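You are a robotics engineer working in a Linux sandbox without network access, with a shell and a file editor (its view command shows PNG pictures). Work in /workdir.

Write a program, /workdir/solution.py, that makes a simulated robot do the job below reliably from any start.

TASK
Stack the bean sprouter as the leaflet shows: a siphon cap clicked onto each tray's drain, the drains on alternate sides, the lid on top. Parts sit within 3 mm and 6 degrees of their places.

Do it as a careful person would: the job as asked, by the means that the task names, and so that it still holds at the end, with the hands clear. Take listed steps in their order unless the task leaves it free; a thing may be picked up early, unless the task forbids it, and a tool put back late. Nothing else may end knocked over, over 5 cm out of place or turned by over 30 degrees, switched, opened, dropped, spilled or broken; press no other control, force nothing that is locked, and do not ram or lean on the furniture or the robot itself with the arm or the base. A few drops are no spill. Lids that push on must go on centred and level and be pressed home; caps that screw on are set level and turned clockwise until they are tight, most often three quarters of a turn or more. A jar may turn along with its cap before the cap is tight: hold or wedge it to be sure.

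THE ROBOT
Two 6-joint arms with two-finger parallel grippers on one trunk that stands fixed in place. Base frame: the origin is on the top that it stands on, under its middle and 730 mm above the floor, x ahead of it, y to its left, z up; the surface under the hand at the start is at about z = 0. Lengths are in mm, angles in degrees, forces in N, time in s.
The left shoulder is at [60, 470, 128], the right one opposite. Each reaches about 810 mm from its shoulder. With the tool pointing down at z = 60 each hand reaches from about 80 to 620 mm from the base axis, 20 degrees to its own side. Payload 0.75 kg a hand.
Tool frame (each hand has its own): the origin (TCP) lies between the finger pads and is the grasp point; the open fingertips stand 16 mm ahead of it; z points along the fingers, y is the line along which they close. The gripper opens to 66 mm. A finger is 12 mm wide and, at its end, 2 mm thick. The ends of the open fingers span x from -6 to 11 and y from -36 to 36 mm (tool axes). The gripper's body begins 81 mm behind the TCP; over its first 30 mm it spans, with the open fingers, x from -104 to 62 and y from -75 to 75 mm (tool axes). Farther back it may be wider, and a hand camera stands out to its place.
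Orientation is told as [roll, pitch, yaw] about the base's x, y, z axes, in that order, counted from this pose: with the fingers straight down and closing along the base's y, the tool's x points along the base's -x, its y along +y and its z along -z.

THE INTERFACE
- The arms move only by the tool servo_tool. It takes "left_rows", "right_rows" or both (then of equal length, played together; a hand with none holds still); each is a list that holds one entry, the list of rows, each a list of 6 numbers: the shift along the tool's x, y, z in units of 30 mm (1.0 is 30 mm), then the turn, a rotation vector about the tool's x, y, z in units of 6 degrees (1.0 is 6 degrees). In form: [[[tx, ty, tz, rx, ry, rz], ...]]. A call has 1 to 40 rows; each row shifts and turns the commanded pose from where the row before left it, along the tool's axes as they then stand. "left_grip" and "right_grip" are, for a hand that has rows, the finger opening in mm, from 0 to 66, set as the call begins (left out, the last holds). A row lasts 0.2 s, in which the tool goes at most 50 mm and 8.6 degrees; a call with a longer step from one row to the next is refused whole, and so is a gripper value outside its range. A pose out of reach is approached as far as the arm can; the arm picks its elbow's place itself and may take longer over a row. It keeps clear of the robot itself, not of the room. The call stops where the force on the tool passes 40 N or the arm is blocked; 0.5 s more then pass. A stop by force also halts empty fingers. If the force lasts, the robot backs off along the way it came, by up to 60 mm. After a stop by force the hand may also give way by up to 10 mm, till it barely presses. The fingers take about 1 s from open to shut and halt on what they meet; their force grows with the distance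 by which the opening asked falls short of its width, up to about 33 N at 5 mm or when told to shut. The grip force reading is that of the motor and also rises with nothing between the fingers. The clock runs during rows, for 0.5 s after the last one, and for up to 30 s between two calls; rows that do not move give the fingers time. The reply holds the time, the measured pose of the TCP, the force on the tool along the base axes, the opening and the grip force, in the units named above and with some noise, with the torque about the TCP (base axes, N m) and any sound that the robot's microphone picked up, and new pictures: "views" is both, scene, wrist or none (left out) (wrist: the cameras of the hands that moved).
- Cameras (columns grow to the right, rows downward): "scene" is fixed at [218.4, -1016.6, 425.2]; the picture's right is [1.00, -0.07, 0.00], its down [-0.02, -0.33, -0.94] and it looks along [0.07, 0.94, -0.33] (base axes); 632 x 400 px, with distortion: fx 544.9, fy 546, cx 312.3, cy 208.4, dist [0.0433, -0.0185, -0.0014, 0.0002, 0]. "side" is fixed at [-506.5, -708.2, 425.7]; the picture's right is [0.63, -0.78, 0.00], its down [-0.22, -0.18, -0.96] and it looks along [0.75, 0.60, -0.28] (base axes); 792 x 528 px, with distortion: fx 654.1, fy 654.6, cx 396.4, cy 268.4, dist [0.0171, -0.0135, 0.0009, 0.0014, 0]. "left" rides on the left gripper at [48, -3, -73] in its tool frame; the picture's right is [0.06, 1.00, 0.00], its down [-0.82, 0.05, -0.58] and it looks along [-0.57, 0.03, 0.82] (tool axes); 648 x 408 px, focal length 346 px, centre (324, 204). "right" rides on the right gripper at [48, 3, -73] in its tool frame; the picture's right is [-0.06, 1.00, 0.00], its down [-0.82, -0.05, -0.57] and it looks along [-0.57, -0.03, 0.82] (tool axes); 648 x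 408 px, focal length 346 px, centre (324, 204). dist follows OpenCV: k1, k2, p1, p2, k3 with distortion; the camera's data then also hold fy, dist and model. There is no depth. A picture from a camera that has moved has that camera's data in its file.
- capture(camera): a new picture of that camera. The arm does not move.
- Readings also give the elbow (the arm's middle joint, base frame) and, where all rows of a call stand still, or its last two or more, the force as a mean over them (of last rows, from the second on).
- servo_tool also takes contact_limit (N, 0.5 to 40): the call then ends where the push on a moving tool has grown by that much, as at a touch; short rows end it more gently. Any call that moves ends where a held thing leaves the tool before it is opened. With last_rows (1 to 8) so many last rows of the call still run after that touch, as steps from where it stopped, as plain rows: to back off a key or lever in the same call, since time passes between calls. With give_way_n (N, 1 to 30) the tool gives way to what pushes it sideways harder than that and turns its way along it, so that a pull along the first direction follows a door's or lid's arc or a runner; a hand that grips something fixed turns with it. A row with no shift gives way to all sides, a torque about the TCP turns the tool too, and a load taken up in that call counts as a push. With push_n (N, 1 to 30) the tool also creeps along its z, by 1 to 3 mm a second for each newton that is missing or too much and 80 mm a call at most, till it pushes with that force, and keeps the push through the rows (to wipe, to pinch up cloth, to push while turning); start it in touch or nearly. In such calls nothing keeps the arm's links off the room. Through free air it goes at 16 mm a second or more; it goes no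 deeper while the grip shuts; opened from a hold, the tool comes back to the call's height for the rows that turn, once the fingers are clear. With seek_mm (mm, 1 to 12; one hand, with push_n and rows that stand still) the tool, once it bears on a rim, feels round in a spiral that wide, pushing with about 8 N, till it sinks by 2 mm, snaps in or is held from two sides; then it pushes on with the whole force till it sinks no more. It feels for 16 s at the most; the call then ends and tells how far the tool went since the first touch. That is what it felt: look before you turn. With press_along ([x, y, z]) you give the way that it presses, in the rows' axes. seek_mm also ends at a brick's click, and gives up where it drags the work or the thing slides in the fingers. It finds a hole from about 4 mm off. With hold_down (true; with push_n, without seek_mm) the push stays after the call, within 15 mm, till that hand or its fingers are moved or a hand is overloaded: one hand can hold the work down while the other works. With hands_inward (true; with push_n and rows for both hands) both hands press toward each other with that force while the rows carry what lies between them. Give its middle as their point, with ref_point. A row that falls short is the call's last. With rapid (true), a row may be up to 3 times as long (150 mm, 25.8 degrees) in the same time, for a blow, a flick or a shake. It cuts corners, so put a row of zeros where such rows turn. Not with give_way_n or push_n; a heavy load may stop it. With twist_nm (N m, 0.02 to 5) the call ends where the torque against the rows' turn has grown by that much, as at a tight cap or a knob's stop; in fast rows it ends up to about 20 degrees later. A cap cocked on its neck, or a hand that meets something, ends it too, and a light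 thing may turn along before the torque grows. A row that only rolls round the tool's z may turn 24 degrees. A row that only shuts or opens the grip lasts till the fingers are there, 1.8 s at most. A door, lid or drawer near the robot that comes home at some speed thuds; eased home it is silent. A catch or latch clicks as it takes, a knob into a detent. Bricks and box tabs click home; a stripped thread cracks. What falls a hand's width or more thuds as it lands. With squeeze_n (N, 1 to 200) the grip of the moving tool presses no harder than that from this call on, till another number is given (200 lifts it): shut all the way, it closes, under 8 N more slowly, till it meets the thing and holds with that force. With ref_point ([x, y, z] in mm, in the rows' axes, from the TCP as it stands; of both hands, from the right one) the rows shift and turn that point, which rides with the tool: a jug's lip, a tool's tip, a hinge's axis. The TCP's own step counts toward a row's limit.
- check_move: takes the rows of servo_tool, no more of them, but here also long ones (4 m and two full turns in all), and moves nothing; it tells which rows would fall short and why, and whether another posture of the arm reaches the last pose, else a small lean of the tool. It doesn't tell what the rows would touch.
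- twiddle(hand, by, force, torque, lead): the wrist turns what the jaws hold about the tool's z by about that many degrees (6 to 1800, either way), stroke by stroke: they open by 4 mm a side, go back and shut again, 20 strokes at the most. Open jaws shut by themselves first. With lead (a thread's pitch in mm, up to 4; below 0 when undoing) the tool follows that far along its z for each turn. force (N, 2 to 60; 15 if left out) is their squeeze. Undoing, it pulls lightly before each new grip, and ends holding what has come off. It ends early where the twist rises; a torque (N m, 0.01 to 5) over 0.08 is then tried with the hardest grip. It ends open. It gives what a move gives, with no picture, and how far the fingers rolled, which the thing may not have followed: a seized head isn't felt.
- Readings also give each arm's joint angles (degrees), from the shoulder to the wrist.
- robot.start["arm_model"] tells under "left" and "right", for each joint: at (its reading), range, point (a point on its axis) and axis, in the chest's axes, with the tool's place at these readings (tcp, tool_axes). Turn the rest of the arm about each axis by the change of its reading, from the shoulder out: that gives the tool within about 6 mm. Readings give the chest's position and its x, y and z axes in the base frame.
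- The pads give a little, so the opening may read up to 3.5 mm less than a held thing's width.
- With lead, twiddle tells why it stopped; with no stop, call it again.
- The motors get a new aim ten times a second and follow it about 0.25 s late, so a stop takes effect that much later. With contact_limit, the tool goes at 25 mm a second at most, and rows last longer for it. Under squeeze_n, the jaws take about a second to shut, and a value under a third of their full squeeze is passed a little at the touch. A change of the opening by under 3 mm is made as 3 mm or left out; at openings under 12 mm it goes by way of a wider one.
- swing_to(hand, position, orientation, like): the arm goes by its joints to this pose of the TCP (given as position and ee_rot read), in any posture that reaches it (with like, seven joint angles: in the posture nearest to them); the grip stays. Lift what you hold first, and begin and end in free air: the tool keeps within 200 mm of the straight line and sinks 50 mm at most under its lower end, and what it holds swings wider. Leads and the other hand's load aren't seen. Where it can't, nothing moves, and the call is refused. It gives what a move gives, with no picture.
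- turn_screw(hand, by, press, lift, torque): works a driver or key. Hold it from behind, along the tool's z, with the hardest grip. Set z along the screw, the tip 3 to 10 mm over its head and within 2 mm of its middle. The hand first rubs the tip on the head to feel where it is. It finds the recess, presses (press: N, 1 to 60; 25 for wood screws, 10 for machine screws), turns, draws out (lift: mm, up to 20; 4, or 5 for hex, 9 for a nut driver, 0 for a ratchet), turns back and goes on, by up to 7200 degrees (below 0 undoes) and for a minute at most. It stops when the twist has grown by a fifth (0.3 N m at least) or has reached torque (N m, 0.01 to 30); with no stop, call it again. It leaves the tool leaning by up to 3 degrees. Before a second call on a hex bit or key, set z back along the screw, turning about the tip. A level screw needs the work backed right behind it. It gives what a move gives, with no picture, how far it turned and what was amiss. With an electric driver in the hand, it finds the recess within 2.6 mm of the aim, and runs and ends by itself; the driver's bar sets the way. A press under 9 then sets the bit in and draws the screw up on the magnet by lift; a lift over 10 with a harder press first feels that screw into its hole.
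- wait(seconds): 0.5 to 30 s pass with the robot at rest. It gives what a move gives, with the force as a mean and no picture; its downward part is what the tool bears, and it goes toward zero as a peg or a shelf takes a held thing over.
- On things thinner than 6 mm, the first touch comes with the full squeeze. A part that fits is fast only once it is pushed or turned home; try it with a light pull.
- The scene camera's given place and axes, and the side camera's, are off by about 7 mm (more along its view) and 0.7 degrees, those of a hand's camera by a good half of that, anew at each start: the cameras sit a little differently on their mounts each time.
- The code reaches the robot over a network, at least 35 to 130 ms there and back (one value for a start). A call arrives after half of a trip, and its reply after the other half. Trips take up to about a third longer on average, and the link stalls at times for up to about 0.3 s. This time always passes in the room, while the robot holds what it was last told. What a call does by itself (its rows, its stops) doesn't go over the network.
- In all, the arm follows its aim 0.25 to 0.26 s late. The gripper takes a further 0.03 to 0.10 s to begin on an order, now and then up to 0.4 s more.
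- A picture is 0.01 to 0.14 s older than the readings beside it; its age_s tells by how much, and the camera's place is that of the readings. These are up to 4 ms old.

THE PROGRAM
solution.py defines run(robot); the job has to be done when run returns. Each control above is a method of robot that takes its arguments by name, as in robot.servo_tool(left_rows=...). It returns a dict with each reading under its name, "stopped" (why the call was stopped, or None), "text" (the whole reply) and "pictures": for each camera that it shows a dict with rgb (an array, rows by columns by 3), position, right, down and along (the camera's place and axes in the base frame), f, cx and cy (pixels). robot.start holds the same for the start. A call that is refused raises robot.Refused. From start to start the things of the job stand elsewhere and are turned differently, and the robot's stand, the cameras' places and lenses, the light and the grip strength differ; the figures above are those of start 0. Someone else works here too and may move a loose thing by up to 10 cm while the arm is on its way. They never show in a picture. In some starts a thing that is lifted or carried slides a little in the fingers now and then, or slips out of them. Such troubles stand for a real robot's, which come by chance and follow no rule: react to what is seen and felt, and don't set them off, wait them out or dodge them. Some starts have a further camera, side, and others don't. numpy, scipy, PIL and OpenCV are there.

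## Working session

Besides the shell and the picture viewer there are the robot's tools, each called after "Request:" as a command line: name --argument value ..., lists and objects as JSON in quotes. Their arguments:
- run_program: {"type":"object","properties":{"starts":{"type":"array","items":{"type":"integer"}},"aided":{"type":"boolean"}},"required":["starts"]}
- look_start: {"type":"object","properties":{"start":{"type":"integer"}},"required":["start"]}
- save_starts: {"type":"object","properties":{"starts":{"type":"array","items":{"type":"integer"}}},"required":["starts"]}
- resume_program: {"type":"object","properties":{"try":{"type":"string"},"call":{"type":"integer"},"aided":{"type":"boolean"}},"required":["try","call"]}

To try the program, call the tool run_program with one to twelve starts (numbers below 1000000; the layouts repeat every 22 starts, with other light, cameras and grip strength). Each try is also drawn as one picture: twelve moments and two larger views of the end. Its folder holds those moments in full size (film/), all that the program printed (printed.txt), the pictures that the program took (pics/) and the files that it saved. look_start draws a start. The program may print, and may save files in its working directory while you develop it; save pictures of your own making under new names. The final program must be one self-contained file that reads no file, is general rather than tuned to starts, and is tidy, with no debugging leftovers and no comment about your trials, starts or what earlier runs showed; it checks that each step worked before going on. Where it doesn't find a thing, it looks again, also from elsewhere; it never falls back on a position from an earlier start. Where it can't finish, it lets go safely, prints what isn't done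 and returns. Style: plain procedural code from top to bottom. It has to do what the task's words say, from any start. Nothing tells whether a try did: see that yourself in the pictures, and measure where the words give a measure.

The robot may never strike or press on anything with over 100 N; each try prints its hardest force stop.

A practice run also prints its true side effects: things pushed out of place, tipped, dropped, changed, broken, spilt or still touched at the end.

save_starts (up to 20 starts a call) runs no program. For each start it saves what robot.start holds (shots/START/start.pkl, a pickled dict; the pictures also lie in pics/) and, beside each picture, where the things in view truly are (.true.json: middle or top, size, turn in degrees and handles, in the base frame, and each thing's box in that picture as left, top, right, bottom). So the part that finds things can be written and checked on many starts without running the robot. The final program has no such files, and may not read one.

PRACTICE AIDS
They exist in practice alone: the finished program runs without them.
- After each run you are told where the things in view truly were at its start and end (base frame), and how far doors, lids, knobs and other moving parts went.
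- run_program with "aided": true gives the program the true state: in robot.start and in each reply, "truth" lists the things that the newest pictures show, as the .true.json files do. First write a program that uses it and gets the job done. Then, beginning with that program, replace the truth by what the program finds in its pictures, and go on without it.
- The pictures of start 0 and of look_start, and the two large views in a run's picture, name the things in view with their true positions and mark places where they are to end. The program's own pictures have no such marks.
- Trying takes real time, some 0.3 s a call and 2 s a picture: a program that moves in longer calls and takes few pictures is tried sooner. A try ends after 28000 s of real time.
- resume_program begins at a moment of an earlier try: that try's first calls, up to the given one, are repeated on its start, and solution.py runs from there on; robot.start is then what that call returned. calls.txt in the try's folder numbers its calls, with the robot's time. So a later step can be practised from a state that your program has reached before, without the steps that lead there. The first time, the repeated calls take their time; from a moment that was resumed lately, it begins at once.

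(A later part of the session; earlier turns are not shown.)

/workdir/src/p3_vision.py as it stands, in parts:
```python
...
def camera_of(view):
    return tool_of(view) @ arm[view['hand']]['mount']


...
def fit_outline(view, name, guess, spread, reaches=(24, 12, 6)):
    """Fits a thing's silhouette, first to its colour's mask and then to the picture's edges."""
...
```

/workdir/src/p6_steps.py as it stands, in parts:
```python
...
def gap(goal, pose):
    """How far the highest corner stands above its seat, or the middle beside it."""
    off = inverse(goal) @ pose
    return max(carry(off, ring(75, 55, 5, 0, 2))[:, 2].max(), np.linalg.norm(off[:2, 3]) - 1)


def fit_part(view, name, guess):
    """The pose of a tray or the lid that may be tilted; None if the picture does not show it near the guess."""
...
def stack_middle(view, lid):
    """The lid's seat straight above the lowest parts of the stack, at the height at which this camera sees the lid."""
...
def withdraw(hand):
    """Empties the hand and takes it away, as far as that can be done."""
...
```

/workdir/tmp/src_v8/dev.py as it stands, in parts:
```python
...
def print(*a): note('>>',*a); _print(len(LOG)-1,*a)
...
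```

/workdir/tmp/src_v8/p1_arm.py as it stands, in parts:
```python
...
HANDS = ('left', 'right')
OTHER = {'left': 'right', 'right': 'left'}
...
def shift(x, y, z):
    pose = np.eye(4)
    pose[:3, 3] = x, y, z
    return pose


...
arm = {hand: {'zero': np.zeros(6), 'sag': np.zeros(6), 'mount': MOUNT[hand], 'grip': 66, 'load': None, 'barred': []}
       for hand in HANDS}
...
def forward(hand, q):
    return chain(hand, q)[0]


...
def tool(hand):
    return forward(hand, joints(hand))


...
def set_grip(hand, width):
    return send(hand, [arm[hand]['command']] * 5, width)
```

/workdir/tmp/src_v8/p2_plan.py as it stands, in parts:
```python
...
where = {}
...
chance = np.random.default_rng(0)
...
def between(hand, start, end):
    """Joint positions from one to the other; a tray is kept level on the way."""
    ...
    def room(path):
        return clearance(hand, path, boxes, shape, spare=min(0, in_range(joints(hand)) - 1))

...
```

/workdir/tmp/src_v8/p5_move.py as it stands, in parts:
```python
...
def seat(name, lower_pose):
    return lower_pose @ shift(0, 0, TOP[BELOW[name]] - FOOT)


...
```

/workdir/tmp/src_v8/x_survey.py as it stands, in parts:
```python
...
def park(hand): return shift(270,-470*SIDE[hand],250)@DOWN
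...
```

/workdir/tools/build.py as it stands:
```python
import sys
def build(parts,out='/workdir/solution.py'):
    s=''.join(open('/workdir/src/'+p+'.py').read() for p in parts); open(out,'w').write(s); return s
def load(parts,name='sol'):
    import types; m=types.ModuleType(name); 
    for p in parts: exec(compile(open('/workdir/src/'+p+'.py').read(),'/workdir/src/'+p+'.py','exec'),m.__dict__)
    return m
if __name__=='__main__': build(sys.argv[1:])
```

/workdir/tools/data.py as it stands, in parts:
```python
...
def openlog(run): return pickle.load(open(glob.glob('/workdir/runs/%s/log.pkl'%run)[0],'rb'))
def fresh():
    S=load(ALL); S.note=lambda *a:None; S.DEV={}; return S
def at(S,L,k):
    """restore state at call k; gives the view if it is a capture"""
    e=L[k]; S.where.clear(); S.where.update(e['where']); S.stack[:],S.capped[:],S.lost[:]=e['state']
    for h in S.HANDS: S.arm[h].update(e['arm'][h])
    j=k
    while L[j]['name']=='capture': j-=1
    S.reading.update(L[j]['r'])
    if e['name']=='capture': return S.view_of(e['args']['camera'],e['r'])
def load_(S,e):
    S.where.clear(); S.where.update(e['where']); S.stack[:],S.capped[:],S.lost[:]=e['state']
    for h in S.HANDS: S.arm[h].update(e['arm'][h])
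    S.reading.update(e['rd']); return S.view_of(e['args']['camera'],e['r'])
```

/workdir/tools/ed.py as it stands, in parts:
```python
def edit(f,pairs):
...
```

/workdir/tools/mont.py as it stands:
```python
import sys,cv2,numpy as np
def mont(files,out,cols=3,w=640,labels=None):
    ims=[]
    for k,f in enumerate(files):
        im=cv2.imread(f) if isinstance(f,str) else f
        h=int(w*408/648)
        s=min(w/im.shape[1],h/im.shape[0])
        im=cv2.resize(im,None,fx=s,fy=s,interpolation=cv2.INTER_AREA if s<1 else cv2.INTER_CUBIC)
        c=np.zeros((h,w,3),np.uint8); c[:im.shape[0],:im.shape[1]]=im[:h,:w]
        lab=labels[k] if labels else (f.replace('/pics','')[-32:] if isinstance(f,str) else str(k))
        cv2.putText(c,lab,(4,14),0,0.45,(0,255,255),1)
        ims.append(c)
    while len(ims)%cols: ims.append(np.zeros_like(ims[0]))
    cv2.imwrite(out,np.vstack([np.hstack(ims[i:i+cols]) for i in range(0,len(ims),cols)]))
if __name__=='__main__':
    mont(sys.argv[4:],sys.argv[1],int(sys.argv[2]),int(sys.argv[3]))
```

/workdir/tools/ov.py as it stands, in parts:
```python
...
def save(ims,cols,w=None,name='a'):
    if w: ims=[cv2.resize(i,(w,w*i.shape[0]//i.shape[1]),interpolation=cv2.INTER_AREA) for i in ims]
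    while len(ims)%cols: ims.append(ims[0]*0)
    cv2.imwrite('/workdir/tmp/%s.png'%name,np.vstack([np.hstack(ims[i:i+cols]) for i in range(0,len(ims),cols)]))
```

```bash
cd /workdir; export OMP_NUM_THREADS=1; cat > tools/ev_stack2.py <<'E'
import sys,os; sys.path.insert(0,'/workdir/tools')
from data import *
S=fresh(); S.shear=lambda:''; C=pickle.load(open('/workdir/tmp/stack_cache.pkl','rb')); R=[]
for e in C:
    v=load_(S,e); T={n:np.array(t['centre'],float) for t in e['r']['truth'] for n in ('dish','green','yellow','orange','lid') if n in t['name']}
    if len(T)<5: continue
    usual=S.seat('lid',S.where['orange']); g=S.tool(S.OTHER[v['hand']])@S.arm[S.OTHER[v['hand']]]['held']
    S.DEV['goal']=g; lid=S.fit_part(v,'lid',g)
    if lid is None: continue
    mid=S.stack_middle(v,lid); rise=lid[2,3]-usual[2,3]; row=[]; tl=[]
    for n in ('green','yellow','orange'):
        guess=S.shift(*(mid-usual)[:2,3],rise)@S.where[n]
        f=S.fit_outline(v,n,guess,(3,3,.05,.02,.02,1),(12,6))
        row+=list((f['pose']-mid)[:2,3]) if f else [np.nan]*2
        f=S.fit_outline(v,n,guess,(3,3,3,2,2,1),(12,6))
        tl+=list(f['pose'][:2,2]*150) if f else [np.nan]*2
    row+=list((lid-mid)[:2,3]); tl+=list(lid[:2,2]*150)
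    true=np.concatenate([(T[n]-T['dish'])[:2] for n in ('green','yellow','orange','lid')])
    sight=(S.camera_of(v)-mid)[:3,3]
    R.append(np.r_[row,true,sight,tl,rise])
    print(e['run'],e['k'],(row-true)[4:].round(1),np.round(tl,1),sight.round(),round(rise,1))
R=np.array(R); np.save('/workdir/tmp/ev_stack.npy',R); E=R[:,:8]-R[:,8:16]; TL=R[:,19:27]
u=R[:,16:18]/np.linalg.norm(R[:,16:18],axis=1)[:,None]; w=u[:,::-1]*[-1,1]
for nm,a in(('along',u),('across',w)):
    e=(E.reshape(-1,4,2)*a[:,None]).sum(2); t=(TL.reshape(-1,4,2)*a[:,None]).sum(2)
    print(nm,'err mean',e.mean(0),'sd',e.std(0),'tilt mean',np.nanmean(t,0),'sd',np.nanstd(t,0))
    print(np.corrcoef(np.column_stack([e[:,2:],np.nan_to_num(t),R[:,27]]).T)[:2])
E
python3 tools/ev_stack2.py | tail -30
```

```text
040_start133 426 [ 1.2  0.6  0.3 -0.3] [-0.1  1.1  0.9  0.4 -0.8  1.3 -1.6 -1.2] [ 70. 255. 186.] -0.4
040_start134 429 [-0.2 -0.6 -0.1 -0. ] [ 2.9  0.5 -1.  -0.9  2.9  1.  -0.4 -0.7] [ 66. 249. 180.] -0.5
040_start134 450 [-0.5 -0.8 -0.6  0.3] [ 2.   0.7 -0.8 -1.1  3.2  0.6 -0.5 -1. ] [ 66. 248. 179.] -0.5
040_start135 494 [-0.3  0.5 -0.1  0.9] [ 2.   0.8 -1.1 -0.1  1.9 -1.4 -0.9 -1.2] [126. 219. 183.] -1.5
040_start135 515 [0.  0.1 0.2 0.7] [ 1.6  1.4 -1.2 -0.4  1.8 -1.2 -0.9 -1.2] [127. 218. 183.] -1.4
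040_start135 537 [-1.   0.5 -0.3  1.1] [ 1.9 -0.3 -1.  -0.4  1.7 -1.  -1.3 -0.9] [127. 219. 182.] -1.6
041_start104 495 [-0.9 -0.6  0.4  0.7] [-0.9  0.2 -0.1 -1.7 -1.8  0.  -0.9 -0.6] [180. 180. 180.] -0.6
041_start136 454 [-1.  -0.6 -0.2 -0.9] [ 1.  -0.1  1.1  1.   1.   0.5 -0.8 -0.6] [ 51. 206. 226.] -0.2
041_start136 474 [-1.3 -0.4 -0.6 -0.6] [ 1.1  0.6  2.3  2.4  0.3  0.4 -1.  -0.8] [ 51. 206. 226.] -0.4
041_start137 453 [-1.2 -0.4  0.   0.5] [-1.3  0.  -0.9 -0.  -1.6  1.1 -1.7 -0.3] [176. 178. 178.] 0.7
041_start138 414 [-1.   0.3 -0.1  0.4] [-0.2  1.1  0.3  0.1 -1.1  0.8 -0.4 -1.1] [183. 184. 188.] -1.0
041_start139 451 [-0.2  0.3 -0.4 -0.2] [-2.5  0.4  0.1 -0.5 -1.4 -1.4  0.1 -0.5] [-225.   48.  223.] 1.4
041_start139 474 [-0.5  0.2 -0.2 -0.8] [-2.5  0.7 -0.4 -0.2 -0.8 -1.  -0.1 -0.4] [-225.   48.  223.] 1.0
041_start140 418 [ 1.  -1.2  0.2 -1.2] [-0.9  0.1 -0.1 -0.4 -1.1 -0.3 -1.2 -0.3] [ -5. 259. 185.] -0.2
041_start141 459 [-2.1 -0.1 -0.7  0.2] [-2.   1.7 -1.4  0.6 -1.4  0.  -1.  -0.9] [ -3. 254. 184.] 0.5
041_start142 432 [-0.5  0.1 -0.8 -0.1] [-1.4 -0.1 -1.4 -0.7 -1.9 -0.2 -1.2 -2.2] [-243.  134.  196.] -1.0
041_start142 453 [-1.5  0.1 -0.8  0.2] [-1.2 -0.4 -1.7 -1.1 -2.6  0.4 -1.1 -2.3] [-243.  134.  196.] -0.7
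041_start143 440 [ 0.8 -0.6 -0.4  0.5] [-1.5 -0.3 -0.9 -0.4 -0.9  1.5  0.6 -0. ] [-212.  112.  225.] 3.3
041_start143 463 [ 1.5  0.5 -0.5  0.6] [-2.5 -1.6 -1.1 -0.5 -1.1  0.   0.1  0.2] [-212.  112.  225.] 3.3
041_start143 486 [-0.4  0.   0.1  0.4] [-1.9 -0.  -1.1 -0.  -1.8  0.3  0.2  0.1] [-212.  112.  225.] 3.5
041_start144 419 [-0.7  0.2 -0.5  1.1] [-3.7  3.4 -1.2 -1.7 -2.9  0.3 -2.1 -0.2] [125. 219. 187.] -1.5
041_start144 441 [-0.5 -0.1 -0.6  1.1] [-3.4  3.4 -0.8 -2.  -1.3  0.7 -2.2 -0.4] [125. 218. 187.] -1.3
041_start145 453 [-0.6 -0.6  0.   0.6] [-1.4  1.5 -0.6  0.5 -1.1  0.8 -1.9 -1.5] [ 55. 211. 225.] 1.0
041_start146 378 [-3.2 -1.1 -1.2 -0.2] [-0.6  1.7 -1.6 -0.8  0.2  2.  -1.9 -0.5] [190. 189. 195.] -1.6
along err mean [-0.4  -0.59 -0.45  0.04] sd [0.49 0.59 0.78 0.57] tilt mean [ 0.66 -0.3   0.53 -1.04] sd [0.88 1.04 1.07 0.68]
[[ 1.    0.42  0.49  0.41  0.41  0.36  0.09]
 [ 0.42  1.    0.1  -0.    0.06  0.01  0.1 ]]
across err mean [0.19 0.1  0.55 0.35] sd [0.65 0.58 0.8  0.55] tilt mean [0.78 0.36 1.19 0.72] sd [1.39 0.84 1.68 0.81]
[[ 1.    0.62  0.19  0.17  0.23  0.26 -0.39]
 [ 0.62  1.    0.22  0.29  0.21  0.44 -0.31]]
```

```bash
cd /workdir; export OMP_NUM_THREADS=1; cp -r src tmp/src_v9; python3 - <<'E'
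import sys; sys.path.insert(0,'tools')
from ed import edit
edit('p2_plan',[
('''def find_way(hand, goal):
    """Joint positions that lead up, across and down to the goal, as low as there is room for; None if there are none."""''',
'''def find_way(hand, goal, needs=(16, 6, 0)):
    """Joint positions that lead up, across and down to the goal; None if there are none.

    The way across is as low as it can be with the first of the needed rooms that there is. A detour does not dip.
    """'''),
(('    tries = [(z, None) for z in range(0, 360, 30)]','def view_pose'),
'''    tries = [(z, np.zeros(6)) for z in range(0, 360, 30)]
    tries += zip(chance.uniform(100, 300, 300), chance.normal([0, -10, 0, 0, 0, 0], [25, 18, 18, 15, 15, 30], (300, 6)))
    for need in needs:
        for z, detour in tries:
            up, down = upto(out, z), upto(back, z)[::-1]
            via = (up[-1] + down[0]) / 2 + detour
            if detour.any() and height(via) < min(height(up[-1]), height(down[0])) - 30:
                continue
            over = up[-1:] + between(hand, up[-1], via) + between(hand, via, down[0])
            if np.abs(np.diff(over, axis=0)).max() < 25 and room(over) >= need:
                DEV['way'] = need, detour.any(), room([out[-1], back[-1]])
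                return up[1:] + over[1:] + down[1:]
    return None


'''),
('''    def upto(path, z):
        return path[:1] + [q for q in path[1:] if forward(hand, q)[2, 3] < z]
''','''    def height(q):
        return forward(hand, q)[2, 3]

    def upto(path, z):
        return path[:1] + [q for q in path[1:] if height(q) < z]
''')])
E
sed -n '/^def find_way/,/^def view_pose/p' src/p2_plan.py
cat > tools/ways.py <<'E'
import sys,os; sys.path.insert(0,'/workdir/tools')
from data import *
S=fresh()
for d in sorted(sum([glob.glob('/workdir/runs/%s_start*'%a) for a in sys.argv[1:]],[])):
    L=openlog(os.path.basename(d)); out=[]; n=0; k=1
    while k<len(L)-1:
        k+=1; e=L[k]
        if e['name']!='servo_tool' or not e['where']: continue
        h=[h for h in S.HANDS if h+'_rows' in e['args']][0]; j=k
        while len(L[j]['args'][h+'_rows'][0])==40 and j+1<len(L) and h+'_rows' in L[j+1]['args'] and np.allclose(L[j+1]['arm'][h]['command'],e['arm'][h]['command']): j+=1
        at(S,L,j); goal=S.tool(h); at(S,L,k-1); k=j
        if np.linalg.norm((goal-S.tool(h))[:3,3])<70: continue
        S.where.clear(); S.where.update(e['where']); S.arm[h].update(load=e['arm'][h]['load'],held=e['arm'][h].get('held'),grip=e['arm'][h]['grip'])
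        S.DEV['way']=None; p=S.find_way(h,goal); n+=1; w=S.DEV['way']
        if w is None: out.append('%d%s:NONE'%(k,h[0]))
        elif w[0]<16: out.append('%d%s:%d%s(%.0f)%s'%(k,h[0],w[0],'D'*int(w[1]),w[2],'L' if S.arm[h]['load'] else ''))
    print(os.path.basename(d),n,' '.join(out),flush=True)
E
(python3 tools/ways.py 040 > tmp/w1.txt 2>&1 &  python3 tools/ways.py 041 > tmp/w2.txt 2>&1; wait); cat tmp/w1.txt tmp/w2.txt
```

```text
def find_way(hand, goal, needs=(16, 6, 0)):
    """Joint positions that lead up, across and down to the goal; None if there are none.

    The way across is as low as it can be with the first of the needed rooms that there is. A detour does not dip.
    """
    boxes, shape = obstacles(hand), np.vstack([hand_points(max(arm[hand]['grip'], opening(hand))), load_points(hand)])

    def room(path):
        return clearance(hand, path, boxes, shape, spare=min(0, in_range(joints(hand)) - 1))

    def rise(pose):
        """The way straight up, as far as it is within reach and gets no tighter."""
        path = [solve(hand, pose)]
        least = min(16, room(path) - 2) if room(path) > 2 else -40
        for z in np.arange(15, 330 - pose[2, 3], 15):
            q = solve(hand, shift(0, 0, z) @ pose)
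            if room([q]) < least:
                break
            path.append(q)
        return path

    def height(q):
        return forward(hand, q)[2, 3]

    def upto(path, z):
        return path[:1] + [q for q in path[1:] if height(q) < z]

    if room([solve(hand, goal)]) < 0:
        return None
    out, back = rise(tool(hand)), rise(goal)
    tries = [(z, np.zeros(6)) for z in range(0, 360, 30)]
    tries += zip(chance.uniform(100, 300, 300), chance.normal([0, -10, 0, 0, 0, 0], [25, 18, 18, 15, 15, 30], (300, 6)))
    for need in needs:
        for z, detour in tries:
            up, down = upto(out, z), upto(back, z)[::-1]
            via = (up[-1] + down[0]) / 2 + detour
            if detour.any() and height(via) < min(height(up[-1]), height(down[0])) - 30:
                continue
            over = up[-1:] + between(hand, up[-1], via) + between(hand, via, down[0])
            if np.abs(np.diff(over, axis=0)).max() < 25 and room(over) >= need:
                DEV['way'] = need, detour.any(), room([out[-1], back[-1]])
                return up[1:] + over[1:] + down[1:]
    return None


def view_pose(hand, target, bearing, slant, distance, aim=20):
040_start104 86 
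040_start125 39 98r:6(15)L
040_start126 40 
040_start127 37 472l:6(29)
040_start128 38 
040_start129 48 
040_start130 41 
040_start131 37 466l:0D(26)
040_start132 37 
040_start133 35 
040_start134 36 
040_start135 56 
041_start104 52 
041_start136 53 
041_start137 41 
041_start138 36 173l:6(14)L
041_start139 48 49r:6(6) 189l:6(11)L 478l:6D(31)
041_start140 36 
041_start141 43 
041_start142 44 457l:6(28)
041_start143 39 
041_start144 43 
041_start145 49 
041_start146 35 268l:NONE 269l:0D(19)
```

```bash
cd /workdir; export OMP_NUM_THREADS=1; python3 - <<'E'
import sys; sys.path.insert(0,'tools')
from ed import edit
edit('p2_plan',[("                DEV['way'] = need, detour.any(), room([out[-1], back[-1]])\n","")])
edit('p5_move',[('''    path = find_way(hand, pose)
    if path is None:
        raise''','''    """Moves the tool round all obstacles, and slowly where the way is narrow."""
    path = find_way(hand, pose, [16])
    if path is None:
        path, speed = find_way(hand, pose, [6, 0]), speed / 2
    if path is None:
        raise''')])
edit('p6_steps',[('''def persist(step, name, tries=8):''','''def hands_in_turn():
    """The hands in the order in which they can best be parked."""
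    return sorted(HANDS, key=lambda hand: (not find_way(hand, park(hand)), bool(arm[hand]['load']),
                                           not find_way(hand, park(hand), [16])))


def persist(step, name, tries=8):'''),
('''            for hand in sorted(HANDS, key=lambda hand: (not find_way(hand, park(hand)), bool(arm[hand]['load']))):
''','''            for hand in hands_in_turn():
'''),
('''            for hand in HANDS:
                withdraw(hand)''','''            for hand in hands_in_turn():
                withdraw(hand)'''),
('''    for _ in range(3):
        set_grip(hand, 0)
        z = min''','''    for _ in range(4):
        set_grip(hand, 0)
        z = min'''),
("for sway in (2.5, -2, 0):","for sway in (3, -2, 1, 0):"),
("[:2, 3]) < 1.3 and gap(","[:2, 3]) < 1.1 and gap("),
])
E
sh tools/mk.sh; cat src/p4_survey.py src/p4b_caps.py
```

```text
def map_of(views, kind, heights):
    maps = np.array([from_above(view, kind, heights) for view in views])
    return maps.sum(0) / (np.abs(maps).sum(0) + .5)


def in_picture(view, point, margin=0):
    seen = carry(inverse(camera_of(view)), point)
    place = project(view, seen)
    return 20 < seen[2] < 520 and (place > margin).all() and (place < 2 * view['centre'] - margin).all()


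def good_fits(views, name, guess, spread, reaches=(24, 12, 6)):
    fits = [fit_box(view, name, guess, spread, reaches) for view in views if in_picture(view, guess[:3, 3], -40)]
    return [fit for fit in fits if fit and fit['match'] > .5 and fit['whole'] > .3]


def merit(fit):
    return fit['whole'] * fit['match'] ** 2


def facing(pose, like):
    """A box's pose or the same turned half round, whichever is nearer to the other pose."""
    return pose if pose[:3, 0] @ like[:3, 0] > 0 else pose @ turn(2, 180)


# ---------------------------------------------------------------- calibration

SAG_USUAL = np.array([0, 0, -.3, .5, .5, 0])
SAG_SPREAD = np.array([.01, .3, .5, .7, .7, .01])


def calibrate(fits):
    """Finds the joints' zero errors and sag, and the places of the things on the table, that suit all fits."""
    names = sorted({fit['name'] for fit in fits})
    spread = np.r_[np.tile(np.r_[np.full(6, 2.), SAG_SPREAD], 2), np.full(3 * len(names), 1e3)]
    for tolerance in (300, 100, 30, 12, 12, 12, 12):
        normal = np.diag(1 / spread ** 2)
        pull = np.concatenate([np.r_[arm[hand]['zero'], arm[hand]['sag'] - SAG_USUAL] for hand in HANDS])
        pull = np.r_[pull, np.zeros(3 * len(names))] / spread ** 2
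        for fit in fits:
            hand, q = fit['view']['hand'], fit['view']['q']
            pose, points, axes = chain(hand, q + bend(hand, q))
            seen = pose @ arm[hand]['mount'] @ fit['seen']
            turned = seen[:3, :3]
            miss = to_steps(inverse(facing(where[fit['name']], seen)) @ seen)
            by_joint = np.hstack([np.radians(np.cross(axes, seen[:3, 3] - points)) @ turned, axes @ turned]).T
            slope = np.zeros((6, len(spread)))
            first, thing = 12 * HANDS.index(hand), 24 + 3 * names.index(fit['name'])
            slope[:, first:first + 12] = np.hstack([by_joint, by_joint * gravity(hand, q)])
            slope[:3, thing:thing + 2], slope[5, thing + 2] = -turned[:2].T, -1
            noise = np.linalg.inv(fit['information'] + np.eye(6) / 400) + .1 ** 2 * by_joint @ by_joint.T
            weight = np.linalg.inv(noise)
            fit['misfit'] = miss @ weight @ miss
            weight /= 1 + fit['misfit'] / tolerance
            normal += slope.T @ weight @ slope
            pull += slope.T @ weight @ miss
        step = -np.linalg.solve(normal, pull)
        for hand, change in zip(HANDS, step[:24].reshape(2, 2, 6)):
            arm[hand].update(zero=arm[hand]['zero'] + change[0], sag=arm[hand]['sag'] + change[1])
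        for name, (x, y, yaw) in zip(names, step[24:].reshape(-1, 3)):
            where[name] = shift(x, y, 0) @ where[name] @ turn(2, yaw)


def blank_out(evidence, pose, half_x, half_y):
    inside = (np.abs(carry(inverse(pose), GRID)[..., :2]) < [half_x, half_y]).all(2)
    return np.where(inside, -1, evidence).astype(np.float32)


def table_area(views):
    """Map with 1 on the table and 0 beside it."""
    bare = cv2.morphologyEx((map_of(views, 'table', (0,)) > .3).astype(np.uint8), cv2.MORPH_OPEN, np.ones((7, 7)))
    return cv2.fillConvexPoly(np.zeros(bare.shape, np.float32), cv2.convexHull(cv2.findNonZero(bare)), 1)


def find_box(views, name, area, spread, z=0.):
    """Of the rectangles of a thing's colour at this height, the one that its outline suits best: score, pose and fits."""
    evidence = np.where(area > 0, map_of(views, name, (z + FLOOR, z + TOP[name] - 1)), -.5).astype(np.float32)
    best, guesses = (.5, None, []), []
    for _ in range(3):
        guesses.append(shift(0, 0, z) @ best_box(evidence, 75, 55))
        evidence = blank_out(evidence, guesses[-1], 75, 55)
    for guess in guesses + [guesses[0] @ turn(2, 90)]:
        fits = good_fits(views, name, guess, spread, (45, 24, 12, 6) if spread[0] > 10 else (24, 12, 6))
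        fits = [fit for fit in fits if abs(fit['pose'][2, 3] - z) < 4 * spread[2] and lean(fit['pose']) < 4 * spread[3]]
        score = sum(map(merit, fits))
        if score > best[0]:
            best = score, guess, fits
    return best


def sprout_side(views, name, pose):
    """How much more ragged the tray's floor is at its -x end, where the sprouts lie, than at its drain's end."""
    x, y = np.mgrid[22:58:4., -28:29:4.].reshape(2, -1)
    patch, votes = np.column_stack([x, y, np.full(len(x), 14.)]), []
    for view in views:
        camera = camera_of(view)
        eye, ends = carry(inverse(pose), camera[:3, 3]), []
        grey = np.log(image_of(view).mean(2) + 8)
        ragged = np.abs(cv2.GaussianBlur(grey, (0, 0), .9) - cv2.GaussianBlur(grey, (0, 0), 2.5))
        for points in (patch * [-1, 1, 1], patch):
            at_rim = points + (eye - points) * (TOP[name] - 14) / (eye[2] - 14)
            places = project(view, carry(inverse(camera) @ pose, points))
            seen = (np.abs(at_rim[:, :2]) < [68, 48]).all(1) & (pixels(mask_of(view, 'open'), places)[0] > .9)
            if seen.mean() > .3 and eye[2] > 60 and np.linalg.norm(eye) < 480:
                ends.append(np.median(pixels(ragged, places)[0][seen]) + .003)
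        if len(ends) == 2:
            votes.append(np.log(ends[0] / ends[1]))
    return float(np.sum(votes))


def note_rack(views, area):
    evidence = np.where(area > 0, (map_of(views, 'rack', (9,)) - map_of(views, 'table', (9,))) / 2, -.5)
    for name in TOP:
        evidence = blank_out(evidence, where[name], 80, 60) if name in where else evidence
    where['rack'] = best_box(evidence, 70, 20)


def make_sense_of(views):
    """Calibrates both arms on the pictures and notes where the big things are."""
    for hand in HANDS:
        own = [view for view in views if view['hand'] == hand]
        arm[hand]['gain'] = balance(own)
        arm[hand]['mount'] = find_mount(own)
    fits = []
    for names, spread in ((TRAYS, (20, 20, 15, 5, 5, 8)), (('dish', 'lid'), (8, 8, 4, 1.5, 1.5, 5))):
        area = table_area(views)
        for name in names:
            _, where[name], found = find_box(views, name, area + (name not in TRAYS), spread)
            fits += found
            if not found:
                del where[name]
        calibrate(fits)
    for _ in range(2):
        calibrate([fit for name in TOP if name in where for fit in good_fits(views, name, where[name], (8, 8, 6, 2, 2, 4))])
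    for name in TRAYS:
        if name in where and sprout_side(views, name, where[name]) < 0:
            where[name] = where[name] @ turn(2, 180)
    pose = best_box(-map_of(views, 'table', (0,)), 210, 96.5)
    where['leaflet'] = facing(pose, turn(2, heading(pose[:3, 3]) - 90))
    note_rack(views, area)


def bare_share(view, pose, half_x, half_y, z):
    """The share of a rectangle in whose place the view shows bare table."""
    x, y = np.mgrid[-1:1:15j, -1:1:11j].reshape(2, -1)
    seen = carry(inverse(camera_of(view)) @ pose, np.column_stack([x * half_x, y * half_y, z + 0 * x]))
    bare = pixels(mask_of(view, 'table') * mask_of(view, 'open'), project(view, seen))[0]
    return np.mean(bare * (seen[:, 2] > 20) * (seen[:, 2] < 450))


# ---------------------------------------------------------------- finding the caps

CAP_SPREAD = np.array([5., 5, 5, 15, 15, 15])


def cap_frame(place, axis):
    """A cap's pose from its middle and the way to its closed end; where it lies, y is level."""
    level_axis = unit(np.cross(UP, axis) + [0, 1e-3, 0])
    return from_axes(np.cross(level_axis, axis), level_axis, axis, place)


def red_patches(view, kind='cap'):
    """Each red patch's ray in the camera's frame and its area, both for a depth of 1."""
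    mask = (mask_of(view, kind) * mask_of(view, 'open')).astype(np.uint8)
    _, _, stats, middles = cv2.connectedComponentsWithStats(mask)
    return [(np.r_[(middle + .5 - view['centre']) / view['f'], 1], area / view['f'] ** 2)
            for middle, area in zip(middles[1:], stats[1:, 4]) if area > 30]


def cap_fits(views, guess, reach=14, kind='cap'):
    """Fits of a cap's outline to the red patch that lies nearest to the guess in each view."""
    fits = []
    for view in views:
        camera = camera_of(view)
        seen = carry(inverse(camera), guess[:3, 3])
        ways = [ray * seen[2] - seen for ray, area in red_patches(view, kind) if 100 < area * seen[2] ** 2 < 1100]
        way = min(ways, key=np.linalg.norm, default=None)
        if way is not None and np.linalg.norm(way) < reach:
            fits.append(fit_outline(view, kind, shift(*camera[:3, :3] @ way) @ guess, CAP_SPREAD, (6, 4)))
    return [fit for fit in fits if fit and fit['match'] > .5 and fit['whole'] > .35]


def blend(fits, guess, spread):
    """The pose that suits the guess and all fits, the cameras' places being a little unsure."""
    normal, pull = np.diag(1 / np.square(spread)), np.zeros(6)
    for fit in fits:
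        noise = np.linalg.inv(fit['information'] / 4 + np.diag(.1 / CAP_SPREAD ** 2)) + np.diag([1, 1, 1, .2, .2, .2])
        normal, pull = normal + np.linalg.inv(noise), pull + np.linalg.solve(noise, to_steps(inverse(guess) @ fit['pose']))
    pose = guess @ from_steps(np.linalg.solve(normal, pull))
    return cap_frame(pose[:3, 3], pose[:3, 2])


def bore_vote(fit):
    """Above 0 if the end in sight bears out that the bore is at -z, below 0 if it is the other way round."""
    view, seen = fit['view'], fit['seen']
    facing_us = -seen[:3, 2] @ unit(seen[:3, 3])
    end, red = np.sign(facing_us) * CAP_LENGTH / 2, image_of(view)[..., 0]
    rim, middle = (pixels(red, project(view, carry(seen, np.vstack([ring(r, r, r, end) for r in radii]))))
                   for radii in ((7,), (1, 2, 3)))
    dark = np.log((np.percentile(rim, 30) + 5) / (np.percentile(middle, 20) + 5))
    return float(np.clip(.4 - 5 * dark, -2, 1) * np.sign(facing_us) * max(abs(facing_us) - .3, 0) ** 2 * 800 / seen[2, 3])


def fit_cap(views, place):
    """A cap's pose near this place and how sure it is which end is which; None if no cap is there."""
    views = sorted((v for v in views if in_picture(v, place)), key=lambda v: np.linalg.norm(camera_of(v)[:3, 3] - place))[:6]
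    best, found = .35, None
    for axis in [turn(2, yaw)[:3, 0] for yaw in range(0, 180, 30)] + [UP]:
        pose = cap_frame(place, axis)
        for _ in range(2):
            fits = cap_fits(views, pose)
            pose = blend(fits, pose, 3 * CAP_SPREAD)
        score = sum(fit['whole'] * np.exp(-np.sum((fit['pose'][:3, 2] - pose[:3, 2]) ** 2) / .05) for fit in fits)
        if score > best:
            best, found = score, (pose, sum(bore_vote(fit) for fit in fits))
    if found and found[1] < 0:
        return cap_frame(found[0][:3, 3], -found[0][:3, 2]), -found[1]
    return found


def resting_place(eye, way):
    """Where a cap that is seen in this direction would lie: in a tray or on the table."""
    for name in sorted((name for name in TOP if name in where), key=lambda name: -where[name][2, 3]):
        place = eye + way * (where[name][2, 3] + FLOOR + CAP_RADIUS - eye[2]) / way[2]
        if (np.abs(carry(inverse(where[name]), place)[:2]) < [75, 55]).all():
            return place
    return eye + way * (CAP_RADIUS - eye[2]) / way[2]


def red_places(views):
    """Places where the views show something red of a cap's size, the most often seen first."""
    places, leaflet = [], as_boxes([(where['leaflet'], *solid) for solid in solids('leaflet')])
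    for view in views:
        camera = camera_of(view)
        for ray, area in red_patches(view):
            eye, way = camera[:3, 3], camera[:3, :3] @ ray
            place = resting_place(eye, way)
            depth = (place - eye) @ camera[:3, 2]
            if (0 < depth < 500 and 60 < area * depth ** 2 < 1100 and place[0] < 640 and place[1] > -595
                    and distances(np.linspace(eye, place, 30), leaflet).min() > 0):
                places.append(place)
    places, found = np.reshape(places, (-1, 3)), []
    while len(places):
        near = np.linalg.norm(places[:, None] - places, axis=2) < 13
        group = near[near.sum(1).argmax()]
        found.append(np.median(places[group], 0))
        places = places[~group]
    return found
```

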